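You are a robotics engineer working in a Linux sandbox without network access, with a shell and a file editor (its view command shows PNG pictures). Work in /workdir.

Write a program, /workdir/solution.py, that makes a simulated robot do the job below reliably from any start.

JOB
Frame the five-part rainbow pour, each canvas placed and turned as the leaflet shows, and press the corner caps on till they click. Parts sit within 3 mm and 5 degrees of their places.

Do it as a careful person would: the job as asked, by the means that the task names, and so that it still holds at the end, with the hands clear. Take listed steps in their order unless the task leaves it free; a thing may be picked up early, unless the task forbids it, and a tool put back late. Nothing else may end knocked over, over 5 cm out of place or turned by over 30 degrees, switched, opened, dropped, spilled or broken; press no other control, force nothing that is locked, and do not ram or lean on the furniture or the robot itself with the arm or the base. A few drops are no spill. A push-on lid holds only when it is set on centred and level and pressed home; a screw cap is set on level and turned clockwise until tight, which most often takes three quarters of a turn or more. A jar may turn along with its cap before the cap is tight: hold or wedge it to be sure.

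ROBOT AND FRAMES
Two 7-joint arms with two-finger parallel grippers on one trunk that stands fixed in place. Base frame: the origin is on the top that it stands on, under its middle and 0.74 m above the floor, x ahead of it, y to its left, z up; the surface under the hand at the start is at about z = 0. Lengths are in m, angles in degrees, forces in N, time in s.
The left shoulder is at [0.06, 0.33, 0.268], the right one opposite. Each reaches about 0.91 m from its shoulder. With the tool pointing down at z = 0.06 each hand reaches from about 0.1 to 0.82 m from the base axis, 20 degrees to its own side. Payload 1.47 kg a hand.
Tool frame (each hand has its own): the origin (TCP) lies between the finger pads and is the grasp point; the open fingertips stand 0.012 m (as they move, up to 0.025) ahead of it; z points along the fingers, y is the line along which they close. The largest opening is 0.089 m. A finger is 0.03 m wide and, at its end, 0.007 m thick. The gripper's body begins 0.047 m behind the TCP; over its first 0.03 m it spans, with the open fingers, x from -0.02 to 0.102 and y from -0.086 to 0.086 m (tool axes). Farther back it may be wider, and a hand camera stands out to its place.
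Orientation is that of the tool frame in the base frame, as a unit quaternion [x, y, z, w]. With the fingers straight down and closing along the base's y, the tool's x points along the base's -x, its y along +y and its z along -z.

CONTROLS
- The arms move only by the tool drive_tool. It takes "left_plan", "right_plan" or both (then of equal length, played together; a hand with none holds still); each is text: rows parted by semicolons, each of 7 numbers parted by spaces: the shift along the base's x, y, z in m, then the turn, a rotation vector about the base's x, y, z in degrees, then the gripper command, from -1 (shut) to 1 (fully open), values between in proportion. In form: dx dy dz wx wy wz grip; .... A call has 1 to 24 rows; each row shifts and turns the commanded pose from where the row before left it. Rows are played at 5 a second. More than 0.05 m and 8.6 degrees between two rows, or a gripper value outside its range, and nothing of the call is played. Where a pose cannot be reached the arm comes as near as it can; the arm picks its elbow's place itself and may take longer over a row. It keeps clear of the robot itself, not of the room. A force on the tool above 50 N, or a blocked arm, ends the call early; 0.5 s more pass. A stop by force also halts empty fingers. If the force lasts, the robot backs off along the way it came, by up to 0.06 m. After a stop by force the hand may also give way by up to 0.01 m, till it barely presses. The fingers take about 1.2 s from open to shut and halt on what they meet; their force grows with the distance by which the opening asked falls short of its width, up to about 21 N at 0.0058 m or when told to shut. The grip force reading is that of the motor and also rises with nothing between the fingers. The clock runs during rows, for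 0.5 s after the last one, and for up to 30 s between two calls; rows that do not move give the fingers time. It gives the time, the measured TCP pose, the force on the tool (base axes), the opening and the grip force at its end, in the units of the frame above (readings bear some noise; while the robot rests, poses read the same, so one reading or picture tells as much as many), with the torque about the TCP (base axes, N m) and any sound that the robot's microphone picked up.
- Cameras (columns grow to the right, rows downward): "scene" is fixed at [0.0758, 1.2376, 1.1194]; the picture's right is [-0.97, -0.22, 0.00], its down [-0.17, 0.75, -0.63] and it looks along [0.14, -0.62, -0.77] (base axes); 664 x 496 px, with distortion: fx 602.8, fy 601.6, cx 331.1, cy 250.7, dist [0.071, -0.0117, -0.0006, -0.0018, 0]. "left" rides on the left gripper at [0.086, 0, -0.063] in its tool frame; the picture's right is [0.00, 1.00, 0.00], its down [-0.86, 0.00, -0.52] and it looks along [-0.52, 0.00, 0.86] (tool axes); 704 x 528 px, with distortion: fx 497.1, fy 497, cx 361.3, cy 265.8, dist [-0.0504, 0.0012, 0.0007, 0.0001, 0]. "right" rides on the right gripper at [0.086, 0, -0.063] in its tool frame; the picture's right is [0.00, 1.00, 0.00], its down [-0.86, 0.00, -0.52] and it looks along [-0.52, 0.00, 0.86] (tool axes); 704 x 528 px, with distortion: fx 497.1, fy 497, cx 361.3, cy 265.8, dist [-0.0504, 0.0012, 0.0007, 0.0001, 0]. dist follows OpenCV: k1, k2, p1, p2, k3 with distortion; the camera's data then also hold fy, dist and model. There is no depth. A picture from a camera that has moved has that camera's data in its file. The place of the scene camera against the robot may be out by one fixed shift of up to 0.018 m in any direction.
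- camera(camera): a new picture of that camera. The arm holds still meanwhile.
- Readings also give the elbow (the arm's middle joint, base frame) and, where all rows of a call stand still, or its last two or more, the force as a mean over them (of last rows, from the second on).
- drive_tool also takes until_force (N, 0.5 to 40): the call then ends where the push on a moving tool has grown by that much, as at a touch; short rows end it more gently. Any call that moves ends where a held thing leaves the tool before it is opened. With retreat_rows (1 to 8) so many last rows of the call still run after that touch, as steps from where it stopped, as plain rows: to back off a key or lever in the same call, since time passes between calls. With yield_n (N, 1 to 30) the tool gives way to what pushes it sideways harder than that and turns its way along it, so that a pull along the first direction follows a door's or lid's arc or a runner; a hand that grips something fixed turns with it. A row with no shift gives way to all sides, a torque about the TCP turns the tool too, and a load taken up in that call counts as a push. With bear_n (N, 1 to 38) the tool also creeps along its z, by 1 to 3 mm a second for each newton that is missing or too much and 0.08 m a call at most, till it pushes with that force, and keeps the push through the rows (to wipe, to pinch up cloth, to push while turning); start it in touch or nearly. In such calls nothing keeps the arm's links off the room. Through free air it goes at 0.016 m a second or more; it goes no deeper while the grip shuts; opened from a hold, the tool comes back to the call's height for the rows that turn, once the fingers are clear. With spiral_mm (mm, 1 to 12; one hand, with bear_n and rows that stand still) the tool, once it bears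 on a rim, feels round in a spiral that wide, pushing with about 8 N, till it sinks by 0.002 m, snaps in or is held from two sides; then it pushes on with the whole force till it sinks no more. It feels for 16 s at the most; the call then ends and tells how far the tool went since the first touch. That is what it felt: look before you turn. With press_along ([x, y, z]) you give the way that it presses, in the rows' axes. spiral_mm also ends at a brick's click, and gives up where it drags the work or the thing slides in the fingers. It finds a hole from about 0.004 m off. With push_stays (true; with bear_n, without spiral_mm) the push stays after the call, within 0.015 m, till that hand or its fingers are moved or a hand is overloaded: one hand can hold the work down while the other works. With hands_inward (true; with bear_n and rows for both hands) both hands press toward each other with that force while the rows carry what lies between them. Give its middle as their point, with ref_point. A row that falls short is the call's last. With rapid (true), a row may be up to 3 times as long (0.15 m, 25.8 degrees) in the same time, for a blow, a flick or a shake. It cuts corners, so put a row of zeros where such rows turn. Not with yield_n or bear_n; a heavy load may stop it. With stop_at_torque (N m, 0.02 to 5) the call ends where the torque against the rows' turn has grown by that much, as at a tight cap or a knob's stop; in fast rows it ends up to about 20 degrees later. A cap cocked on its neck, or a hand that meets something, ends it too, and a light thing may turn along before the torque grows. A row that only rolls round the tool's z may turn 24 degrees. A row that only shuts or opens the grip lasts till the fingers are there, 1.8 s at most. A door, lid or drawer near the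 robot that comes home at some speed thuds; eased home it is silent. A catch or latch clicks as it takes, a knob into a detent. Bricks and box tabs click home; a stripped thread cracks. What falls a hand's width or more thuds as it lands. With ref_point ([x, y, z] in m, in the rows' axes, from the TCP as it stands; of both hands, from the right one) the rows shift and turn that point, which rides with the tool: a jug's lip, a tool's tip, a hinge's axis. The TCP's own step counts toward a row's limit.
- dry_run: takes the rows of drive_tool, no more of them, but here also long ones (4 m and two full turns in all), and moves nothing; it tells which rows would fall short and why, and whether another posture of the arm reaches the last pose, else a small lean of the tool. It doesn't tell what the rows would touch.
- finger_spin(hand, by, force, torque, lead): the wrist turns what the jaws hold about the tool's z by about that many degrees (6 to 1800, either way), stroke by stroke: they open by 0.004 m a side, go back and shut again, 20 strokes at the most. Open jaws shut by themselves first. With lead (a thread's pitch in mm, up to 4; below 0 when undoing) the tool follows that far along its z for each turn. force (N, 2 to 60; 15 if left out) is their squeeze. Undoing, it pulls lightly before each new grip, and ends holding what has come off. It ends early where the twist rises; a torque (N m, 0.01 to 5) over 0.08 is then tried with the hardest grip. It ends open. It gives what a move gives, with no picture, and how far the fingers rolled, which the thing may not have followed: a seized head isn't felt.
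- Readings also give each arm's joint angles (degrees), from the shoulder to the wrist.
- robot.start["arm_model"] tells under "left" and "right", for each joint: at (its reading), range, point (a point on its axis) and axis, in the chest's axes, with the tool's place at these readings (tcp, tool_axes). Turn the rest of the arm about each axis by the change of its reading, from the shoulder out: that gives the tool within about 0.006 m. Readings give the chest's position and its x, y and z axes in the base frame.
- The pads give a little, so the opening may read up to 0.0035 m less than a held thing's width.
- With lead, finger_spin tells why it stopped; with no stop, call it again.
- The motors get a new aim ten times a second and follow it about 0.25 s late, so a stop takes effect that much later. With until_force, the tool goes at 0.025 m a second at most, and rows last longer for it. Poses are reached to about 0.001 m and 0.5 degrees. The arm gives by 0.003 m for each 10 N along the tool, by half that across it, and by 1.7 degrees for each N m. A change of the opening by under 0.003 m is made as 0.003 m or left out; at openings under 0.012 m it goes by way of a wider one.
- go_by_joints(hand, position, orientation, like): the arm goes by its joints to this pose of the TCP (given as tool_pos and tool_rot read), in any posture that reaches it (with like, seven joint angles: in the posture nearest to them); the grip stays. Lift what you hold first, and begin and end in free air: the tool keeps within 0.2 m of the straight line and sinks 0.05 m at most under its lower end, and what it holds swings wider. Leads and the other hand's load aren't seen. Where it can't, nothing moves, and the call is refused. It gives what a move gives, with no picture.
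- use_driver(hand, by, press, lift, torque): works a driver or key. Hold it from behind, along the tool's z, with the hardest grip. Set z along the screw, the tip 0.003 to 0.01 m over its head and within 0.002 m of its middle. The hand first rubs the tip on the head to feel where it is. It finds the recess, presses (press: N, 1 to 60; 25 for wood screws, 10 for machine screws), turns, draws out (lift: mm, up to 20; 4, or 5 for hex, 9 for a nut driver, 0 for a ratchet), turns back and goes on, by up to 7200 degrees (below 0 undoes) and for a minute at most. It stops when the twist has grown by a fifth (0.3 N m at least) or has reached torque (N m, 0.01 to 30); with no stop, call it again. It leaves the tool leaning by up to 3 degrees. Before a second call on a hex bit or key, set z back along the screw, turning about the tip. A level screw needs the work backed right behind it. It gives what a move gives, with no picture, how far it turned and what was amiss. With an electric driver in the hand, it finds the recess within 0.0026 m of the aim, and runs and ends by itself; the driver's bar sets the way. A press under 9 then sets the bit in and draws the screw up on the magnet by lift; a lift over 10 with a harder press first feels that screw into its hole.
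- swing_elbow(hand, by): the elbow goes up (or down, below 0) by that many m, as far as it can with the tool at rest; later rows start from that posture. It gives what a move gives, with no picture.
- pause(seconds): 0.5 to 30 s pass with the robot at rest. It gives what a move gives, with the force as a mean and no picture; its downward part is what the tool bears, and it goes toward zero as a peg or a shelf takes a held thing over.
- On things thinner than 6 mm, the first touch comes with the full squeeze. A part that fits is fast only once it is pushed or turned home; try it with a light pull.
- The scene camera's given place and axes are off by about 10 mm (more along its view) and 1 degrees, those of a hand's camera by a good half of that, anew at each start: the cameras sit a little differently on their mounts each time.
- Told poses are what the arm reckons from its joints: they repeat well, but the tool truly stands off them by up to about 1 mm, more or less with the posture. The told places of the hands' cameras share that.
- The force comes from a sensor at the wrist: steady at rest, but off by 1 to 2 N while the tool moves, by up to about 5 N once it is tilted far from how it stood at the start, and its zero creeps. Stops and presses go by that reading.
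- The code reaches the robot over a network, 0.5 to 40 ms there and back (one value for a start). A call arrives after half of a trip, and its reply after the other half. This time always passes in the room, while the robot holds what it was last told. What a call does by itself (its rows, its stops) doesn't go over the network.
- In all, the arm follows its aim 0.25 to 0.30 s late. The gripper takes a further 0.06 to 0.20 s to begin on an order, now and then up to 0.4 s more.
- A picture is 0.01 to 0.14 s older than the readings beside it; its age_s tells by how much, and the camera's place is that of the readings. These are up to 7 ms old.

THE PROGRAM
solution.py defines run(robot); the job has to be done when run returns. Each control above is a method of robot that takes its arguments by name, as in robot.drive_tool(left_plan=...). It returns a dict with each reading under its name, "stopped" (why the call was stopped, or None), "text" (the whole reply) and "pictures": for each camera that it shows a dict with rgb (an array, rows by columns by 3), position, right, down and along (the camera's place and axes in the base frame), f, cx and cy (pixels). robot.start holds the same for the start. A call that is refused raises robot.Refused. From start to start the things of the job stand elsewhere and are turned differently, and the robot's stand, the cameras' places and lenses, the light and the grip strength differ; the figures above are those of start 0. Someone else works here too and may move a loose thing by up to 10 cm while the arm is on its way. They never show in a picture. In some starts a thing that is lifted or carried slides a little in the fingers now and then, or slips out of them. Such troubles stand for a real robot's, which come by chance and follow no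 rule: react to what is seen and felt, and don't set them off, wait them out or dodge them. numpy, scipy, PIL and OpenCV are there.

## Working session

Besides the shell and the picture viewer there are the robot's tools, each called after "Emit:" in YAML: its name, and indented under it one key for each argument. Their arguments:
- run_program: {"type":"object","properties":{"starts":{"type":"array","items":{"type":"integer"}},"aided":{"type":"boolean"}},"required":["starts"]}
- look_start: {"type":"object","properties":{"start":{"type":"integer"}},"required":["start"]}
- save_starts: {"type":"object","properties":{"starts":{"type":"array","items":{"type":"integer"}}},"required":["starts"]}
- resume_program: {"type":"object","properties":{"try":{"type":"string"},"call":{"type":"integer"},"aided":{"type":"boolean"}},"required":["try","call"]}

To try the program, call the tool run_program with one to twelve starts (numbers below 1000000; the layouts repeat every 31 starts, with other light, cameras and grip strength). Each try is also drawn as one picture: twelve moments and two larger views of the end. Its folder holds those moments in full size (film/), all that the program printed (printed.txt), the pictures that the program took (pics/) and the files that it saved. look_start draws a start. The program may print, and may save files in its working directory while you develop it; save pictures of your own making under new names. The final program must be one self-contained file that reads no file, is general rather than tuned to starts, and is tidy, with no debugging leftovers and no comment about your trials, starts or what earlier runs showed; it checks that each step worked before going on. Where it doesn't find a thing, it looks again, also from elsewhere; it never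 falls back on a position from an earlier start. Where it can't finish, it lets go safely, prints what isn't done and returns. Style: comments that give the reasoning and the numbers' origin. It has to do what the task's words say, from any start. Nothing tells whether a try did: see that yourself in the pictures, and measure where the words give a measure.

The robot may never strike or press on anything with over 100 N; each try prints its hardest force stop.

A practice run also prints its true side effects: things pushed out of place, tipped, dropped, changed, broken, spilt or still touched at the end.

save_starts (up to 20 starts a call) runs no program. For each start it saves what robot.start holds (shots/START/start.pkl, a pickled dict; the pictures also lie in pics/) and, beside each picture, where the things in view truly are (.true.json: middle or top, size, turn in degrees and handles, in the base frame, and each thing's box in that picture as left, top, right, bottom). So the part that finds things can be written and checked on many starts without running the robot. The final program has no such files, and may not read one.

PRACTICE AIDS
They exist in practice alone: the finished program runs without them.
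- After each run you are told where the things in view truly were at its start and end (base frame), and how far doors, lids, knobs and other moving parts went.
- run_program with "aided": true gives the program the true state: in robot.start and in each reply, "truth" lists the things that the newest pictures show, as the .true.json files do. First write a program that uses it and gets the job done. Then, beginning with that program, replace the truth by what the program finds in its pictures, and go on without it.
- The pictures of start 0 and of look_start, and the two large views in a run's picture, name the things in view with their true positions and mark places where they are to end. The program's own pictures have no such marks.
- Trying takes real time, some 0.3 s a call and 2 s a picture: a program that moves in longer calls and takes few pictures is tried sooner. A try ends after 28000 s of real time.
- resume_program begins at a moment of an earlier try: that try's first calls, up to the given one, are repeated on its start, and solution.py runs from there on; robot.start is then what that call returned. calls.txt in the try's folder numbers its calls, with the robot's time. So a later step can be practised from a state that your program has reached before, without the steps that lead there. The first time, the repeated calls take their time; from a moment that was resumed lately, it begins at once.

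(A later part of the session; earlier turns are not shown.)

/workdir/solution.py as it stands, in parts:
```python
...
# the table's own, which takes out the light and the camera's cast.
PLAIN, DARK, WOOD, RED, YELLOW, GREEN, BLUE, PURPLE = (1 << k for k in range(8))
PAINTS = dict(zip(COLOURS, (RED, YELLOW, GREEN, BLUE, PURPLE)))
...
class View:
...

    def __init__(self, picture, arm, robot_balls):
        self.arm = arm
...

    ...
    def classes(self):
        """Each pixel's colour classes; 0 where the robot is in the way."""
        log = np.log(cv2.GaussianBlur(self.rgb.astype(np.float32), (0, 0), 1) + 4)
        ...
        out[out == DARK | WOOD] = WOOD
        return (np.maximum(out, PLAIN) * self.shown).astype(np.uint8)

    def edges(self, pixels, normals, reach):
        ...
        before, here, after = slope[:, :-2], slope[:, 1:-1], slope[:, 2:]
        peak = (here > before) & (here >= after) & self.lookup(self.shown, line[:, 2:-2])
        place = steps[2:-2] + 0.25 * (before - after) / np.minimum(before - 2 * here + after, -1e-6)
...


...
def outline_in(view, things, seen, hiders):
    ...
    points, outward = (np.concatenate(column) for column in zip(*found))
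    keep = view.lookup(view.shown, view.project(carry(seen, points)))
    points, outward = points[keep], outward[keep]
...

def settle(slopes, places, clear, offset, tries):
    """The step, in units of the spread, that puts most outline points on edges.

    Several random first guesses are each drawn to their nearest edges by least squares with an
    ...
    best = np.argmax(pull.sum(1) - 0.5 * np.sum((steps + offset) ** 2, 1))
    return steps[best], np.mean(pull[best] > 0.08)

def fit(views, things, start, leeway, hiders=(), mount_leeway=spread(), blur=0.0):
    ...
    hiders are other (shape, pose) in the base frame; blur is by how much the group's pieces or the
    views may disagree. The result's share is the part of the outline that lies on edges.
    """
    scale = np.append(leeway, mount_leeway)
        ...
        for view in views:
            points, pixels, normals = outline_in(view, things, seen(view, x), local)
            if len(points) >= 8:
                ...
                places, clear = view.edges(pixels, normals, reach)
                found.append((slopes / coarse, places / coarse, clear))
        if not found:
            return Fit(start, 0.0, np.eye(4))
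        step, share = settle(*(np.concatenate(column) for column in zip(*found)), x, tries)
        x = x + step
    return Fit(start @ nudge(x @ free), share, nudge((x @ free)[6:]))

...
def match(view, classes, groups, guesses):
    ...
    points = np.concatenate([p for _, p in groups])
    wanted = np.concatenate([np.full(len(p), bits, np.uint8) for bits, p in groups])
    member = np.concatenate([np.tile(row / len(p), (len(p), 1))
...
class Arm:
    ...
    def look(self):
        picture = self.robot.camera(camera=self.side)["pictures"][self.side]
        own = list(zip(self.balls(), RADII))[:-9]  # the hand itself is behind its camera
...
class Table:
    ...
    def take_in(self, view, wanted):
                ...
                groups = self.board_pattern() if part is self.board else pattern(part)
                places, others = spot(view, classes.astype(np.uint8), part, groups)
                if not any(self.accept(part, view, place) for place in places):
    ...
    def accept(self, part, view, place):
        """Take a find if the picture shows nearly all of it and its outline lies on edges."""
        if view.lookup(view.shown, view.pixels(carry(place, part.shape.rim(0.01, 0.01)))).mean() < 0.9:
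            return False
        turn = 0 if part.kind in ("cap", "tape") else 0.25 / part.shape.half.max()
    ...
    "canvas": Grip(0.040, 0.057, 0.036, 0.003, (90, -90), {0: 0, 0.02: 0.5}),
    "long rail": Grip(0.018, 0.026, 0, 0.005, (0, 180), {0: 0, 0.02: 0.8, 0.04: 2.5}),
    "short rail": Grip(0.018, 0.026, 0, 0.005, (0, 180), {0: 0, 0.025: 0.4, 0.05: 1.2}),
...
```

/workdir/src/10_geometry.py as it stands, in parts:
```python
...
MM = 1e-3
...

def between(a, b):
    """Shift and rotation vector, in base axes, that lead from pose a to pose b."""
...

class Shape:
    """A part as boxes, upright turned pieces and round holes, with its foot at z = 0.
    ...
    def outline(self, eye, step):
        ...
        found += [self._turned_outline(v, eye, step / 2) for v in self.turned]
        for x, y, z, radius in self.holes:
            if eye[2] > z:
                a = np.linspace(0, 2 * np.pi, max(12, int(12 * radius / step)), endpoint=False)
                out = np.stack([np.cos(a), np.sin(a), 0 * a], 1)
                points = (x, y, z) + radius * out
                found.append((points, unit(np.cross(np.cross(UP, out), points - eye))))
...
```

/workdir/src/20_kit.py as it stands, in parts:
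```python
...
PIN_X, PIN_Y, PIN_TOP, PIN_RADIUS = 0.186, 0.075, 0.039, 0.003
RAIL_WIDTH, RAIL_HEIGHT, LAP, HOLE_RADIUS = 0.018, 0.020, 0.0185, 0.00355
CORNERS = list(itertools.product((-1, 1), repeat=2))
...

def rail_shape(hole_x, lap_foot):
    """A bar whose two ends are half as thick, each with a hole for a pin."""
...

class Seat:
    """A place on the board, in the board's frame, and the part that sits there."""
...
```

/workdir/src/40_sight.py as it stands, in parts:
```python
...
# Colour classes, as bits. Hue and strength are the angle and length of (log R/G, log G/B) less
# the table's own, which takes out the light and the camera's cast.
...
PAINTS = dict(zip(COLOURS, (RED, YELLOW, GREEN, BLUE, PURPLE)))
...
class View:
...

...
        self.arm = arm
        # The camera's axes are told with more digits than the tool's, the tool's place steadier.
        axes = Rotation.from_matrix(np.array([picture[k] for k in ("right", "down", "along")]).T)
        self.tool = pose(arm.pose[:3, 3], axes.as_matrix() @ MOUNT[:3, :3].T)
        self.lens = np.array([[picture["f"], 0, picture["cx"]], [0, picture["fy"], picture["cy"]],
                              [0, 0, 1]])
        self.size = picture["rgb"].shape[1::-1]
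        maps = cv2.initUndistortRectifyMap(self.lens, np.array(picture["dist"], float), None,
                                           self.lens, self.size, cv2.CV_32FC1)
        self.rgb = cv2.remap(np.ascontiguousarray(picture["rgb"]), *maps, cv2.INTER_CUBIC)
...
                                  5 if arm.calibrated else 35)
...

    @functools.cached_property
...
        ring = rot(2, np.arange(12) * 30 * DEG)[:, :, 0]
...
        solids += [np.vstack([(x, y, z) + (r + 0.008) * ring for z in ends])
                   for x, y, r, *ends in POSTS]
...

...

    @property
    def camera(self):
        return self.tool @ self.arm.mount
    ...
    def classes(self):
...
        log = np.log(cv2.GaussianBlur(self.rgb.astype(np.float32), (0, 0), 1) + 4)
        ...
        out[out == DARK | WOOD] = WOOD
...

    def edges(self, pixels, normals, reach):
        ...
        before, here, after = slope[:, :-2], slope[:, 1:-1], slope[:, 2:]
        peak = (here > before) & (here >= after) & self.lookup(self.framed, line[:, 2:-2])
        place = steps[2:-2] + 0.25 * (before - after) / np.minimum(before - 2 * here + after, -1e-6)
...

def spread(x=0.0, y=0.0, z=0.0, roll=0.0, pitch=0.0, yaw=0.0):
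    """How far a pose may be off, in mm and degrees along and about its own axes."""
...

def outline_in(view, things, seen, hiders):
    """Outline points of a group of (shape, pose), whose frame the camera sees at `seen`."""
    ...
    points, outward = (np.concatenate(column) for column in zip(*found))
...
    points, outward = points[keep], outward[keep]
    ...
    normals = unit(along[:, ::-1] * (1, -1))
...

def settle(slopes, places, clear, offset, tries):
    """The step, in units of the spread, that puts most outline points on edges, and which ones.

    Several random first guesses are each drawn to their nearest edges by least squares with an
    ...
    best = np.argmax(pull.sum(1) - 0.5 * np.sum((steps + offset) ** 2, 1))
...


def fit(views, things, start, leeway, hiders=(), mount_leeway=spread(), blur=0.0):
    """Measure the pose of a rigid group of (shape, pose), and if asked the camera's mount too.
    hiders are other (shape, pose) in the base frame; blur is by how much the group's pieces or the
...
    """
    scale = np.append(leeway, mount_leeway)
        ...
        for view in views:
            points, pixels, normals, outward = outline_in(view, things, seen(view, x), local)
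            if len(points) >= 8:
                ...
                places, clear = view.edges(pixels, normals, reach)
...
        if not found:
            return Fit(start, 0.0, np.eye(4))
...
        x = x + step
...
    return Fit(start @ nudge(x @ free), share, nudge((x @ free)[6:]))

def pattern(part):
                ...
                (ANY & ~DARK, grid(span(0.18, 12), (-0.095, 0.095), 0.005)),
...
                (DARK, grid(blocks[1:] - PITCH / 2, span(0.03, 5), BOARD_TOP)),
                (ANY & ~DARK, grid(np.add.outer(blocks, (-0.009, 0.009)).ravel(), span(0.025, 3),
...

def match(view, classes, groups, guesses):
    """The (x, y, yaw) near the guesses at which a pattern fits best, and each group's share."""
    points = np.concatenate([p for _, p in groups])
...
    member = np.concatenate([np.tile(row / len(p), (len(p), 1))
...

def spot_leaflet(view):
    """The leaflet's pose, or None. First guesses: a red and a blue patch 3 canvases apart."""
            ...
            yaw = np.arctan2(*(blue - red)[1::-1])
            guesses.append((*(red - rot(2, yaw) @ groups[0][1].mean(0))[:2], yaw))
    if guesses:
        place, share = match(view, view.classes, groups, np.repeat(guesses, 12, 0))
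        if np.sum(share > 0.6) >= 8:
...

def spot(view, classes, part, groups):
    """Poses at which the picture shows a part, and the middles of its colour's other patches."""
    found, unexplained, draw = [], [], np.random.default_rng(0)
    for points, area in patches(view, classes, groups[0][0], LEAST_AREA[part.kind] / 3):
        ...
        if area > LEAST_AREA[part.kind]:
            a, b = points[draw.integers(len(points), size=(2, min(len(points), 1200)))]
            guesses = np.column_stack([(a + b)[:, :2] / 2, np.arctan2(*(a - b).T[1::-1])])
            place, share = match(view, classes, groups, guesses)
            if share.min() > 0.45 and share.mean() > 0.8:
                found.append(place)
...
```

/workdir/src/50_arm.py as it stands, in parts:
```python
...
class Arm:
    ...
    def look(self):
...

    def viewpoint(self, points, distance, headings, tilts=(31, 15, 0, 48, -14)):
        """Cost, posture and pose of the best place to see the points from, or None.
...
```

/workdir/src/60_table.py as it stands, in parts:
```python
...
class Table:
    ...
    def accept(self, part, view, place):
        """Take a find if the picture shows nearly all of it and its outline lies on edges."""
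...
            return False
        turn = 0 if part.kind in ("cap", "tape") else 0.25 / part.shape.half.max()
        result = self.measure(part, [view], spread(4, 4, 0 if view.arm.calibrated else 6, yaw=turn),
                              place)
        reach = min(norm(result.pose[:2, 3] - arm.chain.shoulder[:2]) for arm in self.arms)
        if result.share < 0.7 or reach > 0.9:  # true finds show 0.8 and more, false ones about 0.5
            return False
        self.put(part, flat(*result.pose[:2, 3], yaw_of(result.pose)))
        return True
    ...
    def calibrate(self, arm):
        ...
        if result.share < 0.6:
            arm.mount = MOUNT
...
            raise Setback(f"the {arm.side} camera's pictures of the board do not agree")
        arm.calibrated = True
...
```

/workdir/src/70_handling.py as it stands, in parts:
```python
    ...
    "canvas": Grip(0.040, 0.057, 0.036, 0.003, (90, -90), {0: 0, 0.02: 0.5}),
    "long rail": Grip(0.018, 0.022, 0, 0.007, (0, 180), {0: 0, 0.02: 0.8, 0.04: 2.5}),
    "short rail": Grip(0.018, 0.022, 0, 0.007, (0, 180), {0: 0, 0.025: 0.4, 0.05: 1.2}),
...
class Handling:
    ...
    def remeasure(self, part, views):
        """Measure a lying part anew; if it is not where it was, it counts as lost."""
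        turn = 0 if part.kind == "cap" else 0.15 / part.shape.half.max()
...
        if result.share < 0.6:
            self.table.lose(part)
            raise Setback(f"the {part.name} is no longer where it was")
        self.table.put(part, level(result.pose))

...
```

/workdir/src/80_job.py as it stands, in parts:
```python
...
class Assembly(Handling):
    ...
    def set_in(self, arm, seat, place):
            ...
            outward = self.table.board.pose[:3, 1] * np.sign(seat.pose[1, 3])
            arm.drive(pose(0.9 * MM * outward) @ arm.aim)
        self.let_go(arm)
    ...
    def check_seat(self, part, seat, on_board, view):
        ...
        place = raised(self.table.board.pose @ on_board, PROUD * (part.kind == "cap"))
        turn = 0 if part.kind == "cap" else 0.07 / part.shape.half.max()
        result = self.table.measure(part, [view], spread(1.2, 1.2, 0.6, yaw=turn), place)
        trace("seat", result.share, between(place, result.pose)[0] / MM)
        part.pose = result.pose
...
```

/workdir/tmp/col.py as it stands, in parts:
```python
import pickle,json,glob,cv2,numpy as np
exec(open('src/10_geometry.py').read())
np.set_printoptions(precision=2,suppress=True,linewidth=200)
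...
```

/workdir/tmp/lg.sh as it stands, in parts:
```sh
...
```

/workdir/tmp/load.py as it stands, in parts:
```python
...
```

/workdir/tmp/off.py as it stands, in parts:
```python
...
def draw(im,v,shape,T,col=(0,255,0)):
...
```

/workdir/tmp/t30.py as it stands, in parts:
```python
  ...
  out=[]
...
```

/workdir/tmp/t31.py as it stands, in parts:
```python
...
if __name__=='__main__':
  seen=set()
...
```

View /workdir/tmp/a.png

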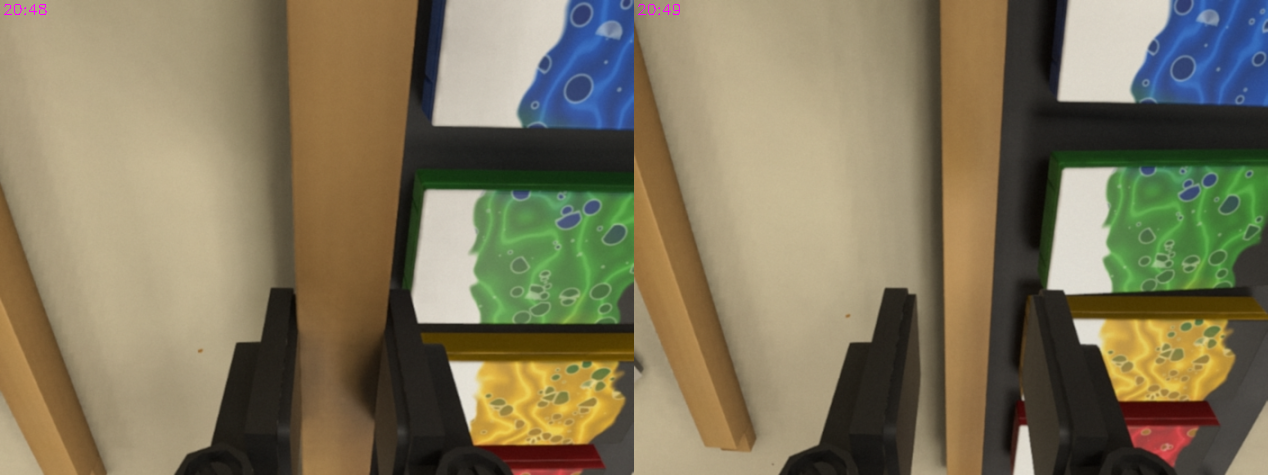

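```bash
cd /workdir && python3 - <<'E'
f='src/40_sight.py';s=open(f).read()
s=s.replace("PLAIN, DARK, WOOD, RED, YELLOW, GREEN, BLUE, PURPLE = (1 << k for k in range(8))","PLAIN, DARK, WOOD, RED, YELLOW, GREEN, BLUE, PURPLE, HIDDEN = (1 << k for k in range(9))\nANY = HIDDEN - 1")
s=s.replace("255 & ~","ANY & ~")
old=s[s.index("    def __init__(self, picture, arm, robot_balls):"):s.index("    @property\n    def camera")]
new='''    def __init__(self, picture, arm):
        self.arm = arm
        # The camera's axes are told with more digits than the tool's, the tool's place steadier.
        axes = Rotation.from_matrix(np.array([picture[k] for k in ("right", "down", "along")]).T)
        self.tool = pose(arm.pose[:3, 3], axes.as_matrix() @ MOUNT[:3, :3].T)
        self.lens = np.array([[picture["f"], 0, picture["cx"]], [0, picture["fy"], picture["cy"]],
                              [0, 0, 1]])
        self.size = picture["rgb"].shape[1::-1]
        maps = cv2.initUndistortRectifyMap(self.lens, np.array(picture["dist"], float), None,
                                           self.lens, self.size, cv2.CV_32FC1)
        self.rgb = cv2.remap(np.ascontiguousarray(picture["rgb"]), *maps, cv2.INTER_CUBIC)
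        self.framed = ~self.cover([carry(self.tool, piece) for piece in fingers(arm.width).pieces],
                                  5 if arm.calibrated else 35)
        self.framed[:3] = self.framed[-3:] = self.framed[:, :3] = self.framed[:, -3:] = False
        self.balls = np.vstack([arm.balls()[:-9], arm.other.balls()])  # less the camera's own hand
        self.radii = 1.25 * np.append(RADII[:-9], RADII)

    @functools.cached_property
    def shown(self):
        """Mask of the pixels in which no part of the robot stands."""
        ring = rot(2, np.arange(12) * 30 * DEG)[:, :, 0]
        solids = [c + r * BALL for c, r in zip(self.balls, self.radii)]
        solids += [np.vstack([(x, y, z) + (r + 0.008) * ring for z in ends])
                   for x, y, r, *ends in POSTS]
        return self.framed & ~self.cover(solids, 3)

    def sees(self, points):
        """Whether points lie in the picture, with neither robot nor leaflet in front of them."""
        eye = self.camera[:3, 3]
        rays, balls = points - eye, self.balls - eye
        nearest = np.clip(rays @ balls.T / norm(rays)[:, None] ** 2, 0, 1)[..., None] * rays[:, None]
        return (self.lookup(self.framed, self.pixels(points))
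                & (norm(nearest - balls) > self.radii).all(1)
                & (self.arm.room.gaps(np.linspace(points, eye, 12)[1:], False).min(0) > 0.002))

'''
s=s.replace(old,new)
s=s.replace('''        """Each pixel's colour classes; 0 where the robot is in the way."""''','''        """Each pixel's colour classes."""''')
s=s.replace("return (np.maximum(out, PLAIN) * self.shown).astype(np.uint8)","return np.where(self.shown, np.maximum(out, PLAIN), HIDDEN).astype(np.uint16)")
s=s.replace("self.lookup(self.shown, line[:, 2:-2])","self.lookup(self.framed, line[:, 2:-2])")
s=s.replace("keep = view.lookup(view.shown, view.project(carry(seen, points)))","keep = view.sees(carry(view.camera @ seen, points))")
s=s.replace("return points, pixels, normals * np.sign(np.sum(normals * out, 1))[:, None]","return points, pixels, normals * np.sign(np.sum(normals * out, 1))[:, None], outward")
s=s.replace("return steps[best], np.mean(pull[best] > 0.08)","return steps[best], pull[best] > 0.08")
s=s.replace('''that puts most outline points on edges.
''','''that puts most outline points on edges, and which ones.
''')
s=s.replace("points, pixels, normals = outline_in(","points, pixels, normals, outward = outline_in(")
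s=s.replace("found.append((slopes / coarse, places / coarse, clear))","found.append((slopes / coarse, places / coarse, clear, outward))")
s=s.replace('''        step, share = settle(*(np.concatenate(column) for column in zip(*found)), x, tries)
        x = x + step
''','''        *columns, outward = (np.concatenate(column) for column in zip(*found))
        step, on_edge = settle(*columns, x, tries)
        x = x + step
    facing = unit(outward[:, :2]) ** 2
    share = min((on_edge @ facing + on_edge.mean()) / (facing.sum(0) + 1))
''')
s=s.replace('''    views may disagree. The result's share is the part of the outline that lies on edges.
''','''    views may disagree. The result's share is the part of the outline that lies on edges, for the
    worse of its two directions: a rail's long sides alone would fit anywhere along it.
''')
s=s.replace('''                (ANY & ~DARK, grid((-0.206, 0.206), span(0.07, 7), 0.005)),
''','''                *((ANY & ~DARK | HIDDEN, grid(x, span(0.07, 7), 0.005)) for x in (-0.206, 0.206)),
                *((DARK | HIDDEN, grid(x, span(0.05, 5), BOARD_TOP)) for x in (-0.172, 0.172)),
''')
s=s.replace("np.full(len(p), bits, np.uint8)","np.full(len(p), bits)")
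open(f,'w').write(s)
f='src/50_arm.py';s=open(f).read()
old=s[s.index('        picture = self.robot.camera'):s.index("    def viewpoint")]
s=s.replace(old,'''        return View(self.robot.camera(camera=self.side)["pictures"][self.side], self)

''')
open(f,'w').write(s)
f='src/60_table.py';s=open(f).read()
s=s.replace("classes.astype(np.uint8), part","classes, part")
s=s.replace('''        if view.lookup(view.shown, view.pixels(carry(place, part.shape.rim(0.01, 0.01)))).mean() < 0.9:
''','''        if view.sees(carry(place, part.shape.rim(0.01, 0.01))).mean() < 0.8:
''')
s=s.replace('''            arm.mount = MOUNT
''','''            arm.mount = MOUNT
            self.lose(self.board)
''')
open(f,'w').write(s)
f='src/70_handling.py';s=open(f).read()
s=s.replace("Grip(0.018, 0.026, 0, 0.005,","Grip(0.018, 0.022, 0, 0.007,")
open(f,'w').write(s)
f='tmp/off.py';s=open(f).read()
s=s.replace("_,u,_=outline_in(v,[(shape,np.eye(4))],inv(v.camera)@T,[])","u=outline_in(v,[(shape,np.eye(4))],inv(v.camera)@T,[])[1]")
open(f,'w').write(s)
E
cat > tmp/t35.py <<'E'
import sys,glob;sys.path.insert(0,'/workdir/tmp')
exec(open('/workdir/tmp/off.py').read())
for d,s in ((28,8),(28,11),(25,0)):
  R=collections.defaultdict(list)
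  for n in range(15,min(90,len(glob.glob(f'/workdir/runs/{d:03d}_start{s}/v*.pkl')))):
    j,a,v=at(d,s,n)
    if a.pose[2,3]>.14 or not j.surveyed or a.width>.07: continue
    T=j.table
    if T.board.pose is not None and box_gap(carry(inv(T.board.pose),a.pose[:3,3])[:2],0,np.array([.2,.09]))<0:
        R['board'].append('%.2f'%T.measure(T.board,[v],spread(2,2,.5,yaw=.4),level(T.board.pose),blur=.35*MM).share)
    if a.part:
        pads=pose((0,0,.018));sh=canvas_shape(a.width) if a.part.kind=='canvas' else a.part.shape
        R['hold '+a.part.kind].append('%d:%.2f'%(n,fit([v],[(sh,inv(pads)@a.hold)],v.tool@pads,spread(.7,.4,.5,.1,.25,.15)).share));continue
    for p in T.parts:
        if p.pose is not None and p not in T.seated and norm(p.pose[:2,3]-a.pose[:2,3])<.045:
            R[p.kind].append('%d:%.2f'%(n,T.measure(p,[v],spread(2.5,2.5,.5,yaw=0 if p.kind=='cap' else .15/p.shape.half.max())).share))
  print(d,s)
  for k in R: print('  ',k,' '.join(R[k]).replace('0.','.'))
E
python3 tmp/t35.py
```

```text
28 8
   canvas 17:.97 20:.47 21:1.00 24:.46 25:.98 28:.42 29:.99 32:.48 33:.99 36:.49
   board .99 .95 .97 .99 .95 .97 .97 .96 .95 .95 .96 .88 .90 .95 .96 .97 .87 .66 .70 .73 .79 .90 .82 .74 .96 .96 .95 .94 .96 .96 .96 .97 .95 .93 .97 .97 .95 .91
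   hold canvas 18:.89 19:.97 22:.77 23:.97 26:.86 27:.96 30:1.00 31:.98 34:.99 35:.98
   long rail 38:1.00 41:1.00 41:.73 43:1.00 46:.99
   hold long rail 39:.93 40:.97 44:1.00 45:1.00
   short rail 47:.99 49:.99 52:.65 53:.01 57:.50 68:.38 73:.35
   hold short rail 50:.81 51:.81 58:.32 59:.28 60:.33 61:.29 62:.27 63:.23 64:.31 65:.26 66:.30 67:.31 69:.46 70:.45 71:.12 72:.19
28 11
   canvas 16:.98 19:.52 20:.99 23:.53 24:.98 27:.50 28:.99 31:.47 32:.18 34:.99 37:.49
   board .97 .97 .96 .97 .99 .92 .95 .85 .89 .91 .92 .84 .80 .72 .74 .70 .88 .54 .78 .73 .76 .76 .76 .64 .66 .64 .96 .92 .62 .76 .72 .75 .60 .69 .74 .66 .66 .68 .77 .63 .75
   hold canvas 17:.76 18:.93 21:.84 22:.89 25:.83 26:.59 29:.86 30:.61 35:.99 36:.97
   long rail 39:1.00 42:1.00 44:.98 47:.93 52:.86 55:1.00
   hold long rail 40:.99 41:.97 45:1.00 48:.99 49:.99 50:.35 53:.99 54:.99
   short rail 56:.85 59:.64 60:.86 63:.56
   hold short rail 57:.84 58:.84 61:.61 62:.69
   cap 64:.89 67:.84 69:1.00 72:.73 74:.92 77:.93 79:.55 82:.80 85:.84 88:.92
   hold cap 65:.90 66:1.00 70:.86 71:.65 75:1.00 76:.94 80:.79 81:.75 83:.79 84:.88 86:.82 87:.81 89:.77
25 0
   canvas 33:.04 35:.96 38:.49 39:.97 42:.47 43:.98 46:.48 47:.98 50:.48 51:.95 54:.45
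   board .96 .98 .97 .99 .97 .96 .94 .95 .93 .99 .98 .92 .94 .96 .87 .98 .91 .81 .80 .83 .83 .97 .99 .92 .77 .80 .74 .97 .90 .92 .78
   hold canvas 36:.98 37:1.00 40:.97 41:.94 44:.99 45:.67 48:1.00 49:.99 52:.88 53:.97
   long rail 56:1.00 59:1.00 61:.99 64:1.00
   hold long rail 57:1.00 58:.76 62:.22 63:.37
   short rail 65:.86 68:.61 69:.90 72:.73
   hold short rail 66:.42 67:.46 70:.67 71:.59
   cap 73:.80 76:1.00 78:1.00 81:.57 83:.57 85:.41 87:.69 89:.54
   hold cap 74:1.00 75:1.00
```

```bash
cd /workdir && tmp/lg.sh 25 0 . 110 | sed -n '/v59 == long/,/v72 ==/p' | grep -v -E "alone|board|advance|above"; cat > tmp/t36.py <<'E'
import sys,glob;sys.path.insert(0,'/workdir/tmp')
exec(open('/workdir/tmp/off.py').read())
def marks(v,things,P):
    im=v.rgb[...,::-1].copy();_,u,nn,_=outline_in(v,things,inv(v.camera)@P,[]);pl,cl=v.edges(u,nn,4);ok=(cl/(1+(pl/SHARP)**2)**2).max(1)>.08
    for p,o in zip(u,ok): cv2.circle(im,tuple(np.rint(p).astype(int)),1,(0,255,0) if o else (0,0,255),-1)
    return im
if __name__=='__main__':
  ims=[]
  for d,s,n in((25,0,66),(25,0,62),(28,11,61),(28,11,26)):
    j,a,v=at(d,s,n);pads=pose((0,0,.018));sh=canvas_shape(a.width) if a.part.kind=='canvas' else a.part.shape;th=[(sh,inv(pads)@a.hold)]
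    f=fit([v],th,v.tool@pads,spread(.7,.4,.5,.1,.25,.15));ims.append(marks(v,th,f.pose)[:,220:520])
  sheet(ims,4,1.2)
E
python3 tmp/t36.py
```

```text
 v59 == long rail left 4.39 2.50
 v62 hold 0.95 [0.24 0.15 0.27 0.02 0.09 0.12]
 v63 hold 0.96 [-0.04 0.01 -0.03 -0. -0.04 -0.01]
 v63 peck [0. 0.] [0.12 -0.5 -0.24] [-0.19 -0.21 0.1] -0.01
 v63 deep [0. 0.] [-0.18 -0.11 -1.94] [0.31 -0.39 0.] 0.05
 v63 down [0.11 -0.1 0.56]
 v64 seat 1.00 [-0.11 -0.36 0.32]
 v64 == short rail left 1.20 0
 v66 hold 0.81 [0.07 0.12 0.13 0. 0.01 -0.05]
 v66 slid 0.87 [-0.24 0.07 -1.21 0. -1.49 -0.]
 v67 hold 0.77 [0.01 -0. 0.01 0. -0.01 -0.]
 v67 slid 0.83 [-0.28 0. -1.57 -0. -1.6 -0.]
 v67 peck [0. 0.] [-0.29 0.15 0.23] [-0.01 0.2 0.3] -0.00
 v67 deep [0. 0.] [-0.3 0.35 -2.07] [0.01 -0.3 -0.2] 0.00
 v67 peck [0. 0.] [-0.29 0.27 0.33] [-0.2 0.09 0.] -0.03
 v67 deep [0. 0.] [-0.3 0.37 -1.97] [0.1 0. -0.1] 0.03
 v67 down [-0.1 0.46 1.03]
 v68 seat 0.94 [-0.47 0.22 0.5]
 v68 relay? 3.05 2.28 0.61
 v68 == short rail left 3.05 1.30
 v70 hold 0.85 [-0.22 0.1 0.33 0. -0.02 -0.03]
 v71 hold 0.81 [-0.01 -0.01 0. 0. 0.02 -0.01]
 v71 slid 0.82 [0.01 -0.04 0.18 0.01 0.19 0.02]
 v71 peck [0. 0.] [-0.22 -0.34 0.11] [-0.9 -0.03 0.] -0.02
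 v71 deep [0. 0.] [-0.12 -0.07 -2.29] [-0.3 -0.11 -0.3] -0.02
 v71 peck [0. 0.] [-0.18 -0.06 1.3] [0. 0. 4.] -0.32
 v71 peck [1. 0.] [-0.15 0.15 1.45] [-1.08 -0.64 3.9] -0.27
 v71 peck [-1. 0.] [-0.52 0.08 1.16] [1.3 0.05 3.6] -0.33
 v71 peck [2. 0.] [0.03 -0.02 1.23] [-3.31 0.18 2.2] -0.21
 v71 deep [2. 0.] [0.02 0.08 0.43] [-2.61 0.31 5.2] -0.17
 v71 peck [-2. 0.] [-1.03 -0.36 -0.13] [2.46 1.29 0.6] -0.01
 v71 deep [-2. 0.] [-1.23 -0.37 -1.43] [2.54 1.59 1.5] -0.04
 v71 down [-0.94 0.41 1.01]
 v72 seat 0.92 [-0.41 -0.21 -0.14]
 v72 == cap left 1.17 0
```

View /workdir/tmp/a.png

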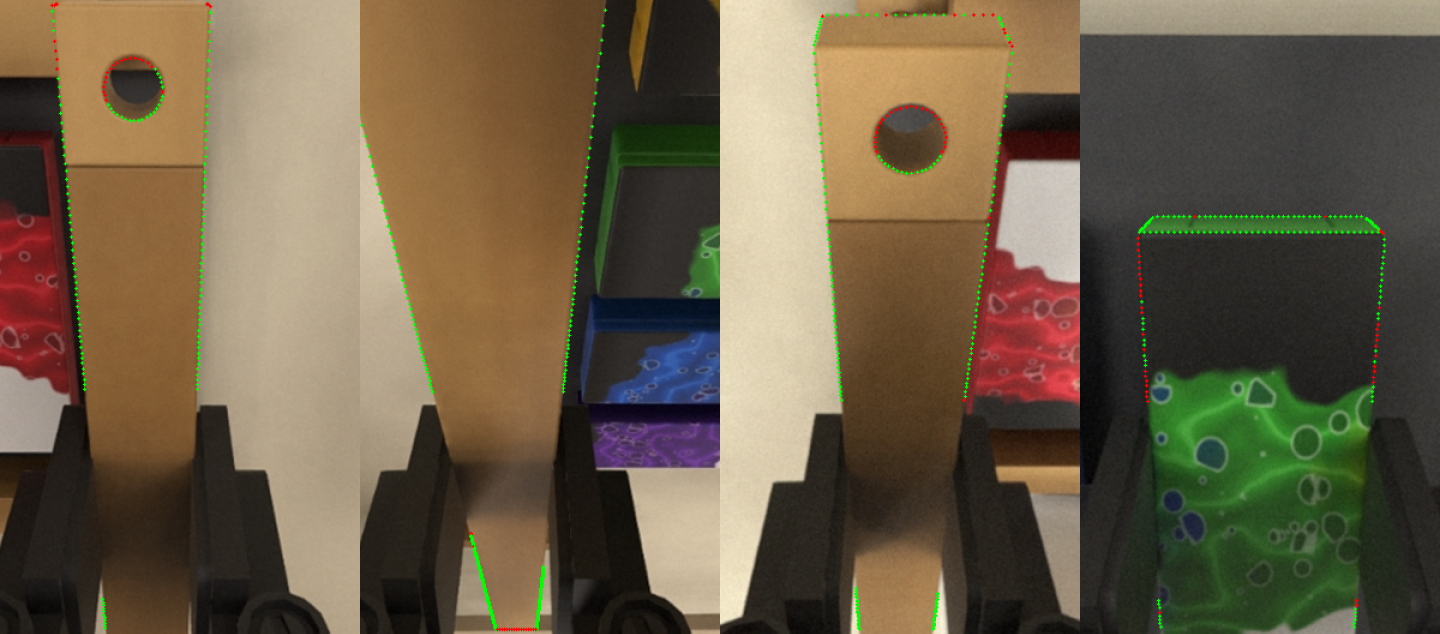

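```bash
cd /workdir && cat > tmp/t37.py <<'E'
import sys,glob;sys.path.insert(0,'/workdir/tmp')
exec(open('/workdir/tmp/off.py').read())
D=[]
for d,s,n in((25,0,65),(25,0,69),(28,11,56),(28,11,60),(28,8,47),(25,0,66),(25,0,70),(28,11,57),(28,11,61),(28,8,50)):
    j,a,v=at(d,s,n)
    P=v.tool@a.hold if a.part else min((p.pose for p in j.table.parts if p.kind=='short rail' and p.pose is not None),key=lambda P:norm(P[:2,3]-a.pose[:2,3]));D.append((v,P))
def shape(hr,er,de):
    hole_x=.075;end,side,half=hole_x+.009+de,.009,.01
    return Shape([((0,0,half),(end-LAP,side,half),er)]+[((s*(end-LAP/2),0,.015),(LAP/2,side,.005),er) for s in(-1,1)],holes=[(s*hole_x,0,.02,hr) for s in(-1,1)])
for hr,er,de in ((3.55,0,0),(3.65,0,0),(3.75,0,0),(3.85,0,0),(3.7,.3,0),(3.7,.6,0),(3.7,1,0)):
    o=[];z=[]
    for v,P in D:
        th=[(shape(hr*MM,er*MM,de*MM),ALONE)];f=fit([v],th,P,spread(1.5,1.5,.7,0,.3,1));o.append(f.share);z.append((f.pose-P)[2,3]/MM)
    print(hr,er,de,np.array(o),'%.3f'%np.mean(o),'z %.2f'%np.mean(z))
E
python3 tmp/t37.py
```

```text
3.55 0 0 [0.83 0.92 0.85 0.87 0.99 0.45 0.68 0.7  0.59 0.85] 0.774 z -0.21
3.65 0 0 [0.98 0.98 0.98 0.91 1.   0.61 0.84 0.73 0.7  0.92] 0.867 z -0.19
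3.75 0 0 [0.99 0.98 0.99 0.9  0.99 0.89 0.94 0.89 0.79 0.65] 0.902 z -0.22
3.85 0 0 [0.97 0.87 0.82 0.84 0.98 0.69 0.7  0.72 0.61 0.6 ] 0.780 z -0.25
3.7 0.3 0 [0.99 0.99 0.99 0.91 0.98 0.91 0.95 0.73 0.81 0.75] 0.901 z -0.03
3.7 0.6 0 [0.98 0.97 0.99 0.89 0.98 0.9  0.95 0.85 0.81 0.66] 0.898 z 0.14
3.7 1 0 [0.98 0.97 0.89 0.86 0.98 0.91 0.98 0.81 0.83 0.64] 0.884 z 0.36
```

```bash
cd /workdir
python3 - <<'E'
f='src/10_geometry.py';s=open(f).read()
old=s[s.index("class Shape:"):s.index("    @functools.cached_property\n    def skin")]
new='''def turned(profile, x=0.0, y=0.0):
    """The corners of an upright round piece with a profile of (radius, z)."""
    ring = rot(2, np.arange(72) * 5 * DEG)[:, :, 0]
    return np.vstack([(x, y, z) + radius * ring for radius, z in profile])


class Shape:
    """A part as boxes, turned pieces and upright round holes, with its foot at z = 0.

    boxes: (centre, half size, radius of the edges); holes: (centre, half depth, radius). With
    creases, the upper faces have colours of their own, so their edges show against the sides too.
    """

    def __init__(self, boxes=(), rounds=(), holes=(), creases=False):
        self.boxes = [(np.array(c, float), np.array(h, float), r) for c, h, r in boxes]
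        self.turned, self.holes, self.creases = list(rounds), holes, creases
        self.pieces = [box_corners(c, h) for c, h, _ in self.boxes] + self.turned
        corners = np.concatenate(self.pieces)
        self.centre = (corners.max(0) + corners.min(0)) / 2
        self.half = (corners.max(0) - corners.min(0)) / 2

    def tipped(self, quarters):
        """The shape as it lies after so many quarter turns about its x."""
        turn = rot(0, quarters * np.pi / 2).round()
        move = pose(np.abs(turn) @ self.half * UP - turn @ self.centre, turn)
        return Shape([(carry(move, c), np.abs(turn) @ h, r) for c, h, r in self.boxes],
                     [carry(move, corners) for corners in self.turned],
                     [(carry(move, c), h, r) for c, h, r in self.holes if quarters % 2 == 0],
                     self.creases)

'''
s=s.replace(old,new)
s=s.replace('''        for x, y, z, radius in self.holes:
            if eye[2] > z:
''','''        for centre, half, radius in self.holes:
            if eye[2] > centre[2] + half:
''').replace("points = (x, y, z) + radius * out","points = centre + half * UP + radius * out")
open(f,'w').write(s)

f='src/20_kit.py';s=open(f).read()
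s=s.replace("0.0185, 0.00355","0.0185, 0.0037")
old=s[s.index("def rail_shape"):s.index("class Seat:")]
new='''def rail_shape(hole_x, lap_middle):
    """A bar whose two ends are half as thick, each with a hole for a pin."""
    end, side, half = hole_x + RAIL_WIDTH / 2, RAIL_WIDTH / 2, RAIL_HEIGHT / 2
    laps = [((s * (end - LAP / 2), 0, lap_middle), (LAP / 2, side, half / 2), 0.3 * MM)
            for s in (-1, 1)]
    return Shape([((0, 0, half), (end - LAP, side, half), 0.3 * MM)] + laps,
                 holes=[((s * hole_x, 0, lap_middle), half / 2, HOLE_RADIUS) for s in (-1, 1)])


SHAPES = {
    "board": Shape([((0, 0, BOARD_TOP / 2), (0.195, 0.084, BOARD_TOP / 2), 0)]
                   + [((k * PITCH, 0, (BLOCK_TOP + BOARD_TOP) / 2),
                       (0.014, 0.039, (BLOCK_TOP - BOARD_TOP) / 2), 1.5 * MM) for k in range(-2, 3)],
                   [turned(PIN_PROFILE, i * PIN_X, j * PIN_Y) for i, j in CORNERS]),
    "canvas": canvas_shape(),
    "long rail": rail_shape(PIN_X, 0.25 * RAIL_HEIGHT),
    "short rail": rail_shape(PIN_Y, 0.75 * RAIL_HEIGHT),
    "cap": Shape(rounds=[turned([(0.008, 0)] + [(0.008 * f, 0.0154 - 0.0034 * f * f)
                                                for f in (1, 0.8, 0.6, 0.3)])]),
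    "tape": Shape(rounds=[turned([(0.056, 0), (0.056, 0.025)])]),  # not of the kit: left alone
}
PIN_END = Shape(rounds=[turned([(r, max(z - BOARD_TOP - RAIL_HEIGHT, 0)) for r, z in PIN_PROFILE])])


class Part:
    """One thing on the table. Its pose is None while it is not known where it is.

    After a fall it may lie on another face. Its shape and pose are then those of how it lies.
    """

    def __init__(self, kind, colour=None):
        self.kind, self.colour = kind, colour
        self.name = f"{colour} {kind}" if colour else kind
        self.pose = self.last_seen = None
        self.quarters, self.shape = 0, SHAPES[kind]

    def tip(self, quarters):
        self.quarters, self.shape = quarters, SHAPES[self.kind].tipped(quarters)

    @property
    def round(self):
        return self.kind in ("cap", "tape") and self.quarters % 2 == 0

    def leeway(self, mm, up=0.0, tilts=False):
        """The spread of a pose whose ends may be so many mm off on the level, and so many up."""
        roll, pitch = np.minimum(up * MM / self.shape.half[1::-1] / DEG, 5) * tilts
        yaw = min(mm * MM / self.shape.half.max() / DEG, 12)
        return spread(mm, mm, up, roll, pitch, 0 if self.round else yaw)


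'''
s=s.replace(old,new)
open(f,'w').write(s)

f='src/40_sight.py';s=open(f).read()
old=s[s.index("def spread("):s.index("def outline_in")]
s=s.replace(old,'')
g=open('src/10_geometry.py').read().replace("def between(",old+"def between(");open('src/10_geometry.py','w').write(g)
s=s.replace("mount_leeway=spread(), blur=0.0)","mount_leeway=spread(), blur=0.15 * MM)")
s=s.replace("PURPLE, HIDDEN = (1 << k for k in range(9))","PURPLE, HIDDEN, NEW = (1 << k for k in range(10))")
s=s.replace("the table's own, which takes out the light and the camera's cast.\n","the table's own, which takes out the light and the camera's cast. NEW marks a colour that is\n# looked for where no known thing accounts for it.\n")
old=s[s.index("def match("):s.index("def spot_leaflet")]
new='''def match(pictures, groups, guesses, lifted=False):
    """The pose near the guesses at which a pattern fits best, and each group's share.

    pictures are (view, classes), guesses (x, y, z, roll, pitch, yaw). The best dozen are jolted
    at random, less and less; only a lifted thing may leave the table.
    """
    points = np.concatenate([p for _, p in groups])
    wanted = np.concatenate([np.full(len(p), bits) for bits, p in groups])
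    member = np.concatenate([np.tile(row / len(p), (len(p), 1))
                             for row, (_, p) in zip(np.eye(len(groups)), groups)])
    size, draw = np.abs(points[:, :2]).max(0), np.random.default_rng(0)
    scale = (max(1, 12 * size[0]), 1, lifted, *(lifted * (size[::-1] > 0.03) / size[::-1] / 2),
             1 / size.max())
    for step in [*np.repeat((0.016, 0.008, 0.005, 0.003, 0.002), 1 + 3 * lifted), 0.0]:
        turns = rot(2, guesses[:, 5]) @ rot(1, guesses[:, 4]) @ rot(0, guesses[:, 3])
        placed = points @ np.swapaxes(turns, 1, 2) + guesses[:, None, :3]
        shares = np.mean([view.lookup(classes, view.pixels(placed)) & wanted > 0
                          for view, classes in pictures], 0) @ member
        order = np.argsort(0.3 * norm(guesses[:, 3:5]) - shares.sum(1) - shares[:, 0])[:12]
        place, share = pose(guesses[order[0], :3], turns[order[0]]), shares[order[0]]
        jolts = draw.normal(size=(12, 24, 6)) * draw.random((12, 24, 1)) * step * scale
        jolts[..., :3] = jolts[..., :3] @ rot(2, -guesses[order, 5])
        guesses = np.vstack([guesses[order], (guesses[order, None] + jolts).reshape(-1, 6)])
    return place, share


def guesses_in(points):
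    """First guesses for a part in a patch: along the lines between random pairs of its points."""
    a, b = points[np.random.default_rng(0).integers(len(points), size=(2, min(len(points), 1200)))]
    return np.column_stack([(a + b)[:, :2] / 2, 0 * a, np.arctan2(*(a - b).T[1::-1])])


'''
s=s.replace(old,new)
s=s.replace("groups[0][1].mean(0))[:2], yaw))","groups[0][1].mean(0))[:2], 0, 0, 0, yaw))")
s=s.replace("match(view, view.classes, groups,","match([(view, view.classes)], groups,")
s=s.replace('''            a, b = points[draw.integers(len(points), size=(2, min(len(points), 1200)))]
            guesses = np.column_stack([(a + b)[:, :2] / 2, np.arctan2(*(a - b).T[1::-1])])
            place, share = match(view, classes, groups, guesses)
''','''            place, share = match([(view, classes)], groups, guesses_in(points))
''').replace("found, unexplained, draw = [], [], np.random.default_rng(0)","found, unexplained = [], []")
open(f,'w').write(s)

f='src/60_table.py';s=open(f).read()
s=s.replace('''        turn = 0 if part.kind in ("cap", "tape") else 0.25 / part.shape.half.max()
        result = self.measure(part, [view], spread(4, 4, 0 if view.arm.calibrated else 6, yaw=turn),
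                              place)
''','''        result = self.measure(part, [view], part.leeway(4, 0.5 if view.arm.calibrated else 6), place)
''').replace("self.put(part, flat(*result.pose[:2, 3], yaw_of(result.pose)))","self.put(part, level(result.pose))")
open(f,'w').write(s)
f='src/70_handling.py';s=open(f).read()
s=s.replace('''        turn = 0 if part.kind == "cap" else 0.15 / part.shape.half.max()
        result = self.table.measure(part, views, spread(2.5, 2.5, 0.5, yaw=turn))
''','''        lifted = part.pose[2, 3] != 0
        result = self.table.measure(part, views, part.leeway(2.5, 1.5 if lifted else 0.5, lifted))
''').replace("self.table.put(part, level(result.pose))","self.table.put(part, result.pose if lifted else level(result.pose))")
open(f,'w').write(s)
f='src/80_job.py';s=open(f).read()
s=s.replace('''        turn = 0 if part.kind == "cap" else 0.07 / part.shape.half.max()
        result = self.table.measure(part, [view], spread(1.2, 1.2, 0.6, yaw=turn), place)
''','''        result = self.table.measure(part, [view], part.leeway(1.2, 0.6), place)
''').replace("pose(0.9 * MM * outward)","pose(1.6 * MM * outward)")
open(f,'w').write(s)
E
cat > tmp/t38.py <<'E'
import sys,glob,re;sys.path.insert(0,'/workdir/tmp')
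exec(open('/workdir/tmp/off.py').read())
for d,s in ((28,8),(28,11),(25,0),(28,20)):
    o=[]
    for n in re.findall(r'v(\d+) seat',open(f'/workdir/runs/{d:03d}_start{s}/log.txt').read()):
        j,a,v=at(d,s,n);T=j.table;p=min((p for p in T.parts if p.pose is not None and p not in T.seated),key=lambda p:norm(p.pose[:2,3]-a.pose[:2,3]))
        trace=lambda *a:0;j.hands.check_board(v)
        pl=min((P for st in j.open_seats() if st.name==p.name for P in j.hands.places(p,st)),key=lambda P:norm((P-p.pose).ravel()))
        o.append('%s%s:%.2f'%(p.name[:3],n,T.measure(p,[v],p.leeway(1.2,.6),raised(pl,PROUD*(p.kind=='cap'))).share))
    print(s,' '.join(o))
E
python3 tmp/t38.py; python3 tmp/t35.py | grep -E "^2|rail"
```

```text
8 pur20:0.99 blu24:0.94 gre28:0.97 red32:0.94 yel36:0.99 lon41:1.00 lon46:0.99 sho52:0.73 sho73:0.06
11 pur19:0.95 blu23:0.72 gre27:0.66 yel31:0.71 red37:0.94 lon42:1.00 lon55:1.00 sho59:0.74 sho63:0.74 cap67:0.81 cap72:0.78 cap77:0.98
0 yel38:0.93 pur42:0.99 blu46:0.90 red50:0.96 gre54:0.91 lon59:1.00 lon64:1.00 sho68:0.76 sho72:0.66 cap76:0.98
28 8
   long rail 38:1.00 41:1.00 41:.94 43:1.00 46:.99
   hold long rail 39:.96 40:.97 44:1.00 45:1.00
   short rail 47:.98 49:.98 52:.73 53:.00 57:.56 68:.30 73:.33
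   hold short rail 50:.95 51:.99 58:.29 59:.35 60:.40 61:.44 62:.21 63:.38 64:.38 65:.35 66:.41 67:.42 69:.50 70:.60 71:.12 72:.17
28 11
   long rail 39:1.00 42:1.00 44:.98 47:.94 52:.90 55:1.00
   hold long rail 40:1.00 41:1.00 45:1.00 48:.99 49:.99 50:.39 53:.99 54:.99
   short rail 56:.99 59:.71 60:.91 63:.57
   hold short rail 57:.89 58:.96 61:.92 62:.96
25 0
   long rail 56:1.00 59:1.00 61:.97 64:1.00
   hold long rail 57:1.00 58:.98 62:.99 63:.99
   short rail 65:.98 68:.54 69:.98 72:.72
   hold short rail 66:.90 67:.88 70:.98 71:.95Traceback (most recent call last):
  File "/workdir/tmp/t38.py", line 8, in <module>
    pl=min((P for st in j.open_seats() if st.name==p.name for P in j.hands.places(p,st)),key=lambda P:norm((P-p.pose).ravel()))
ValueError: min() iterable argument is empty
```

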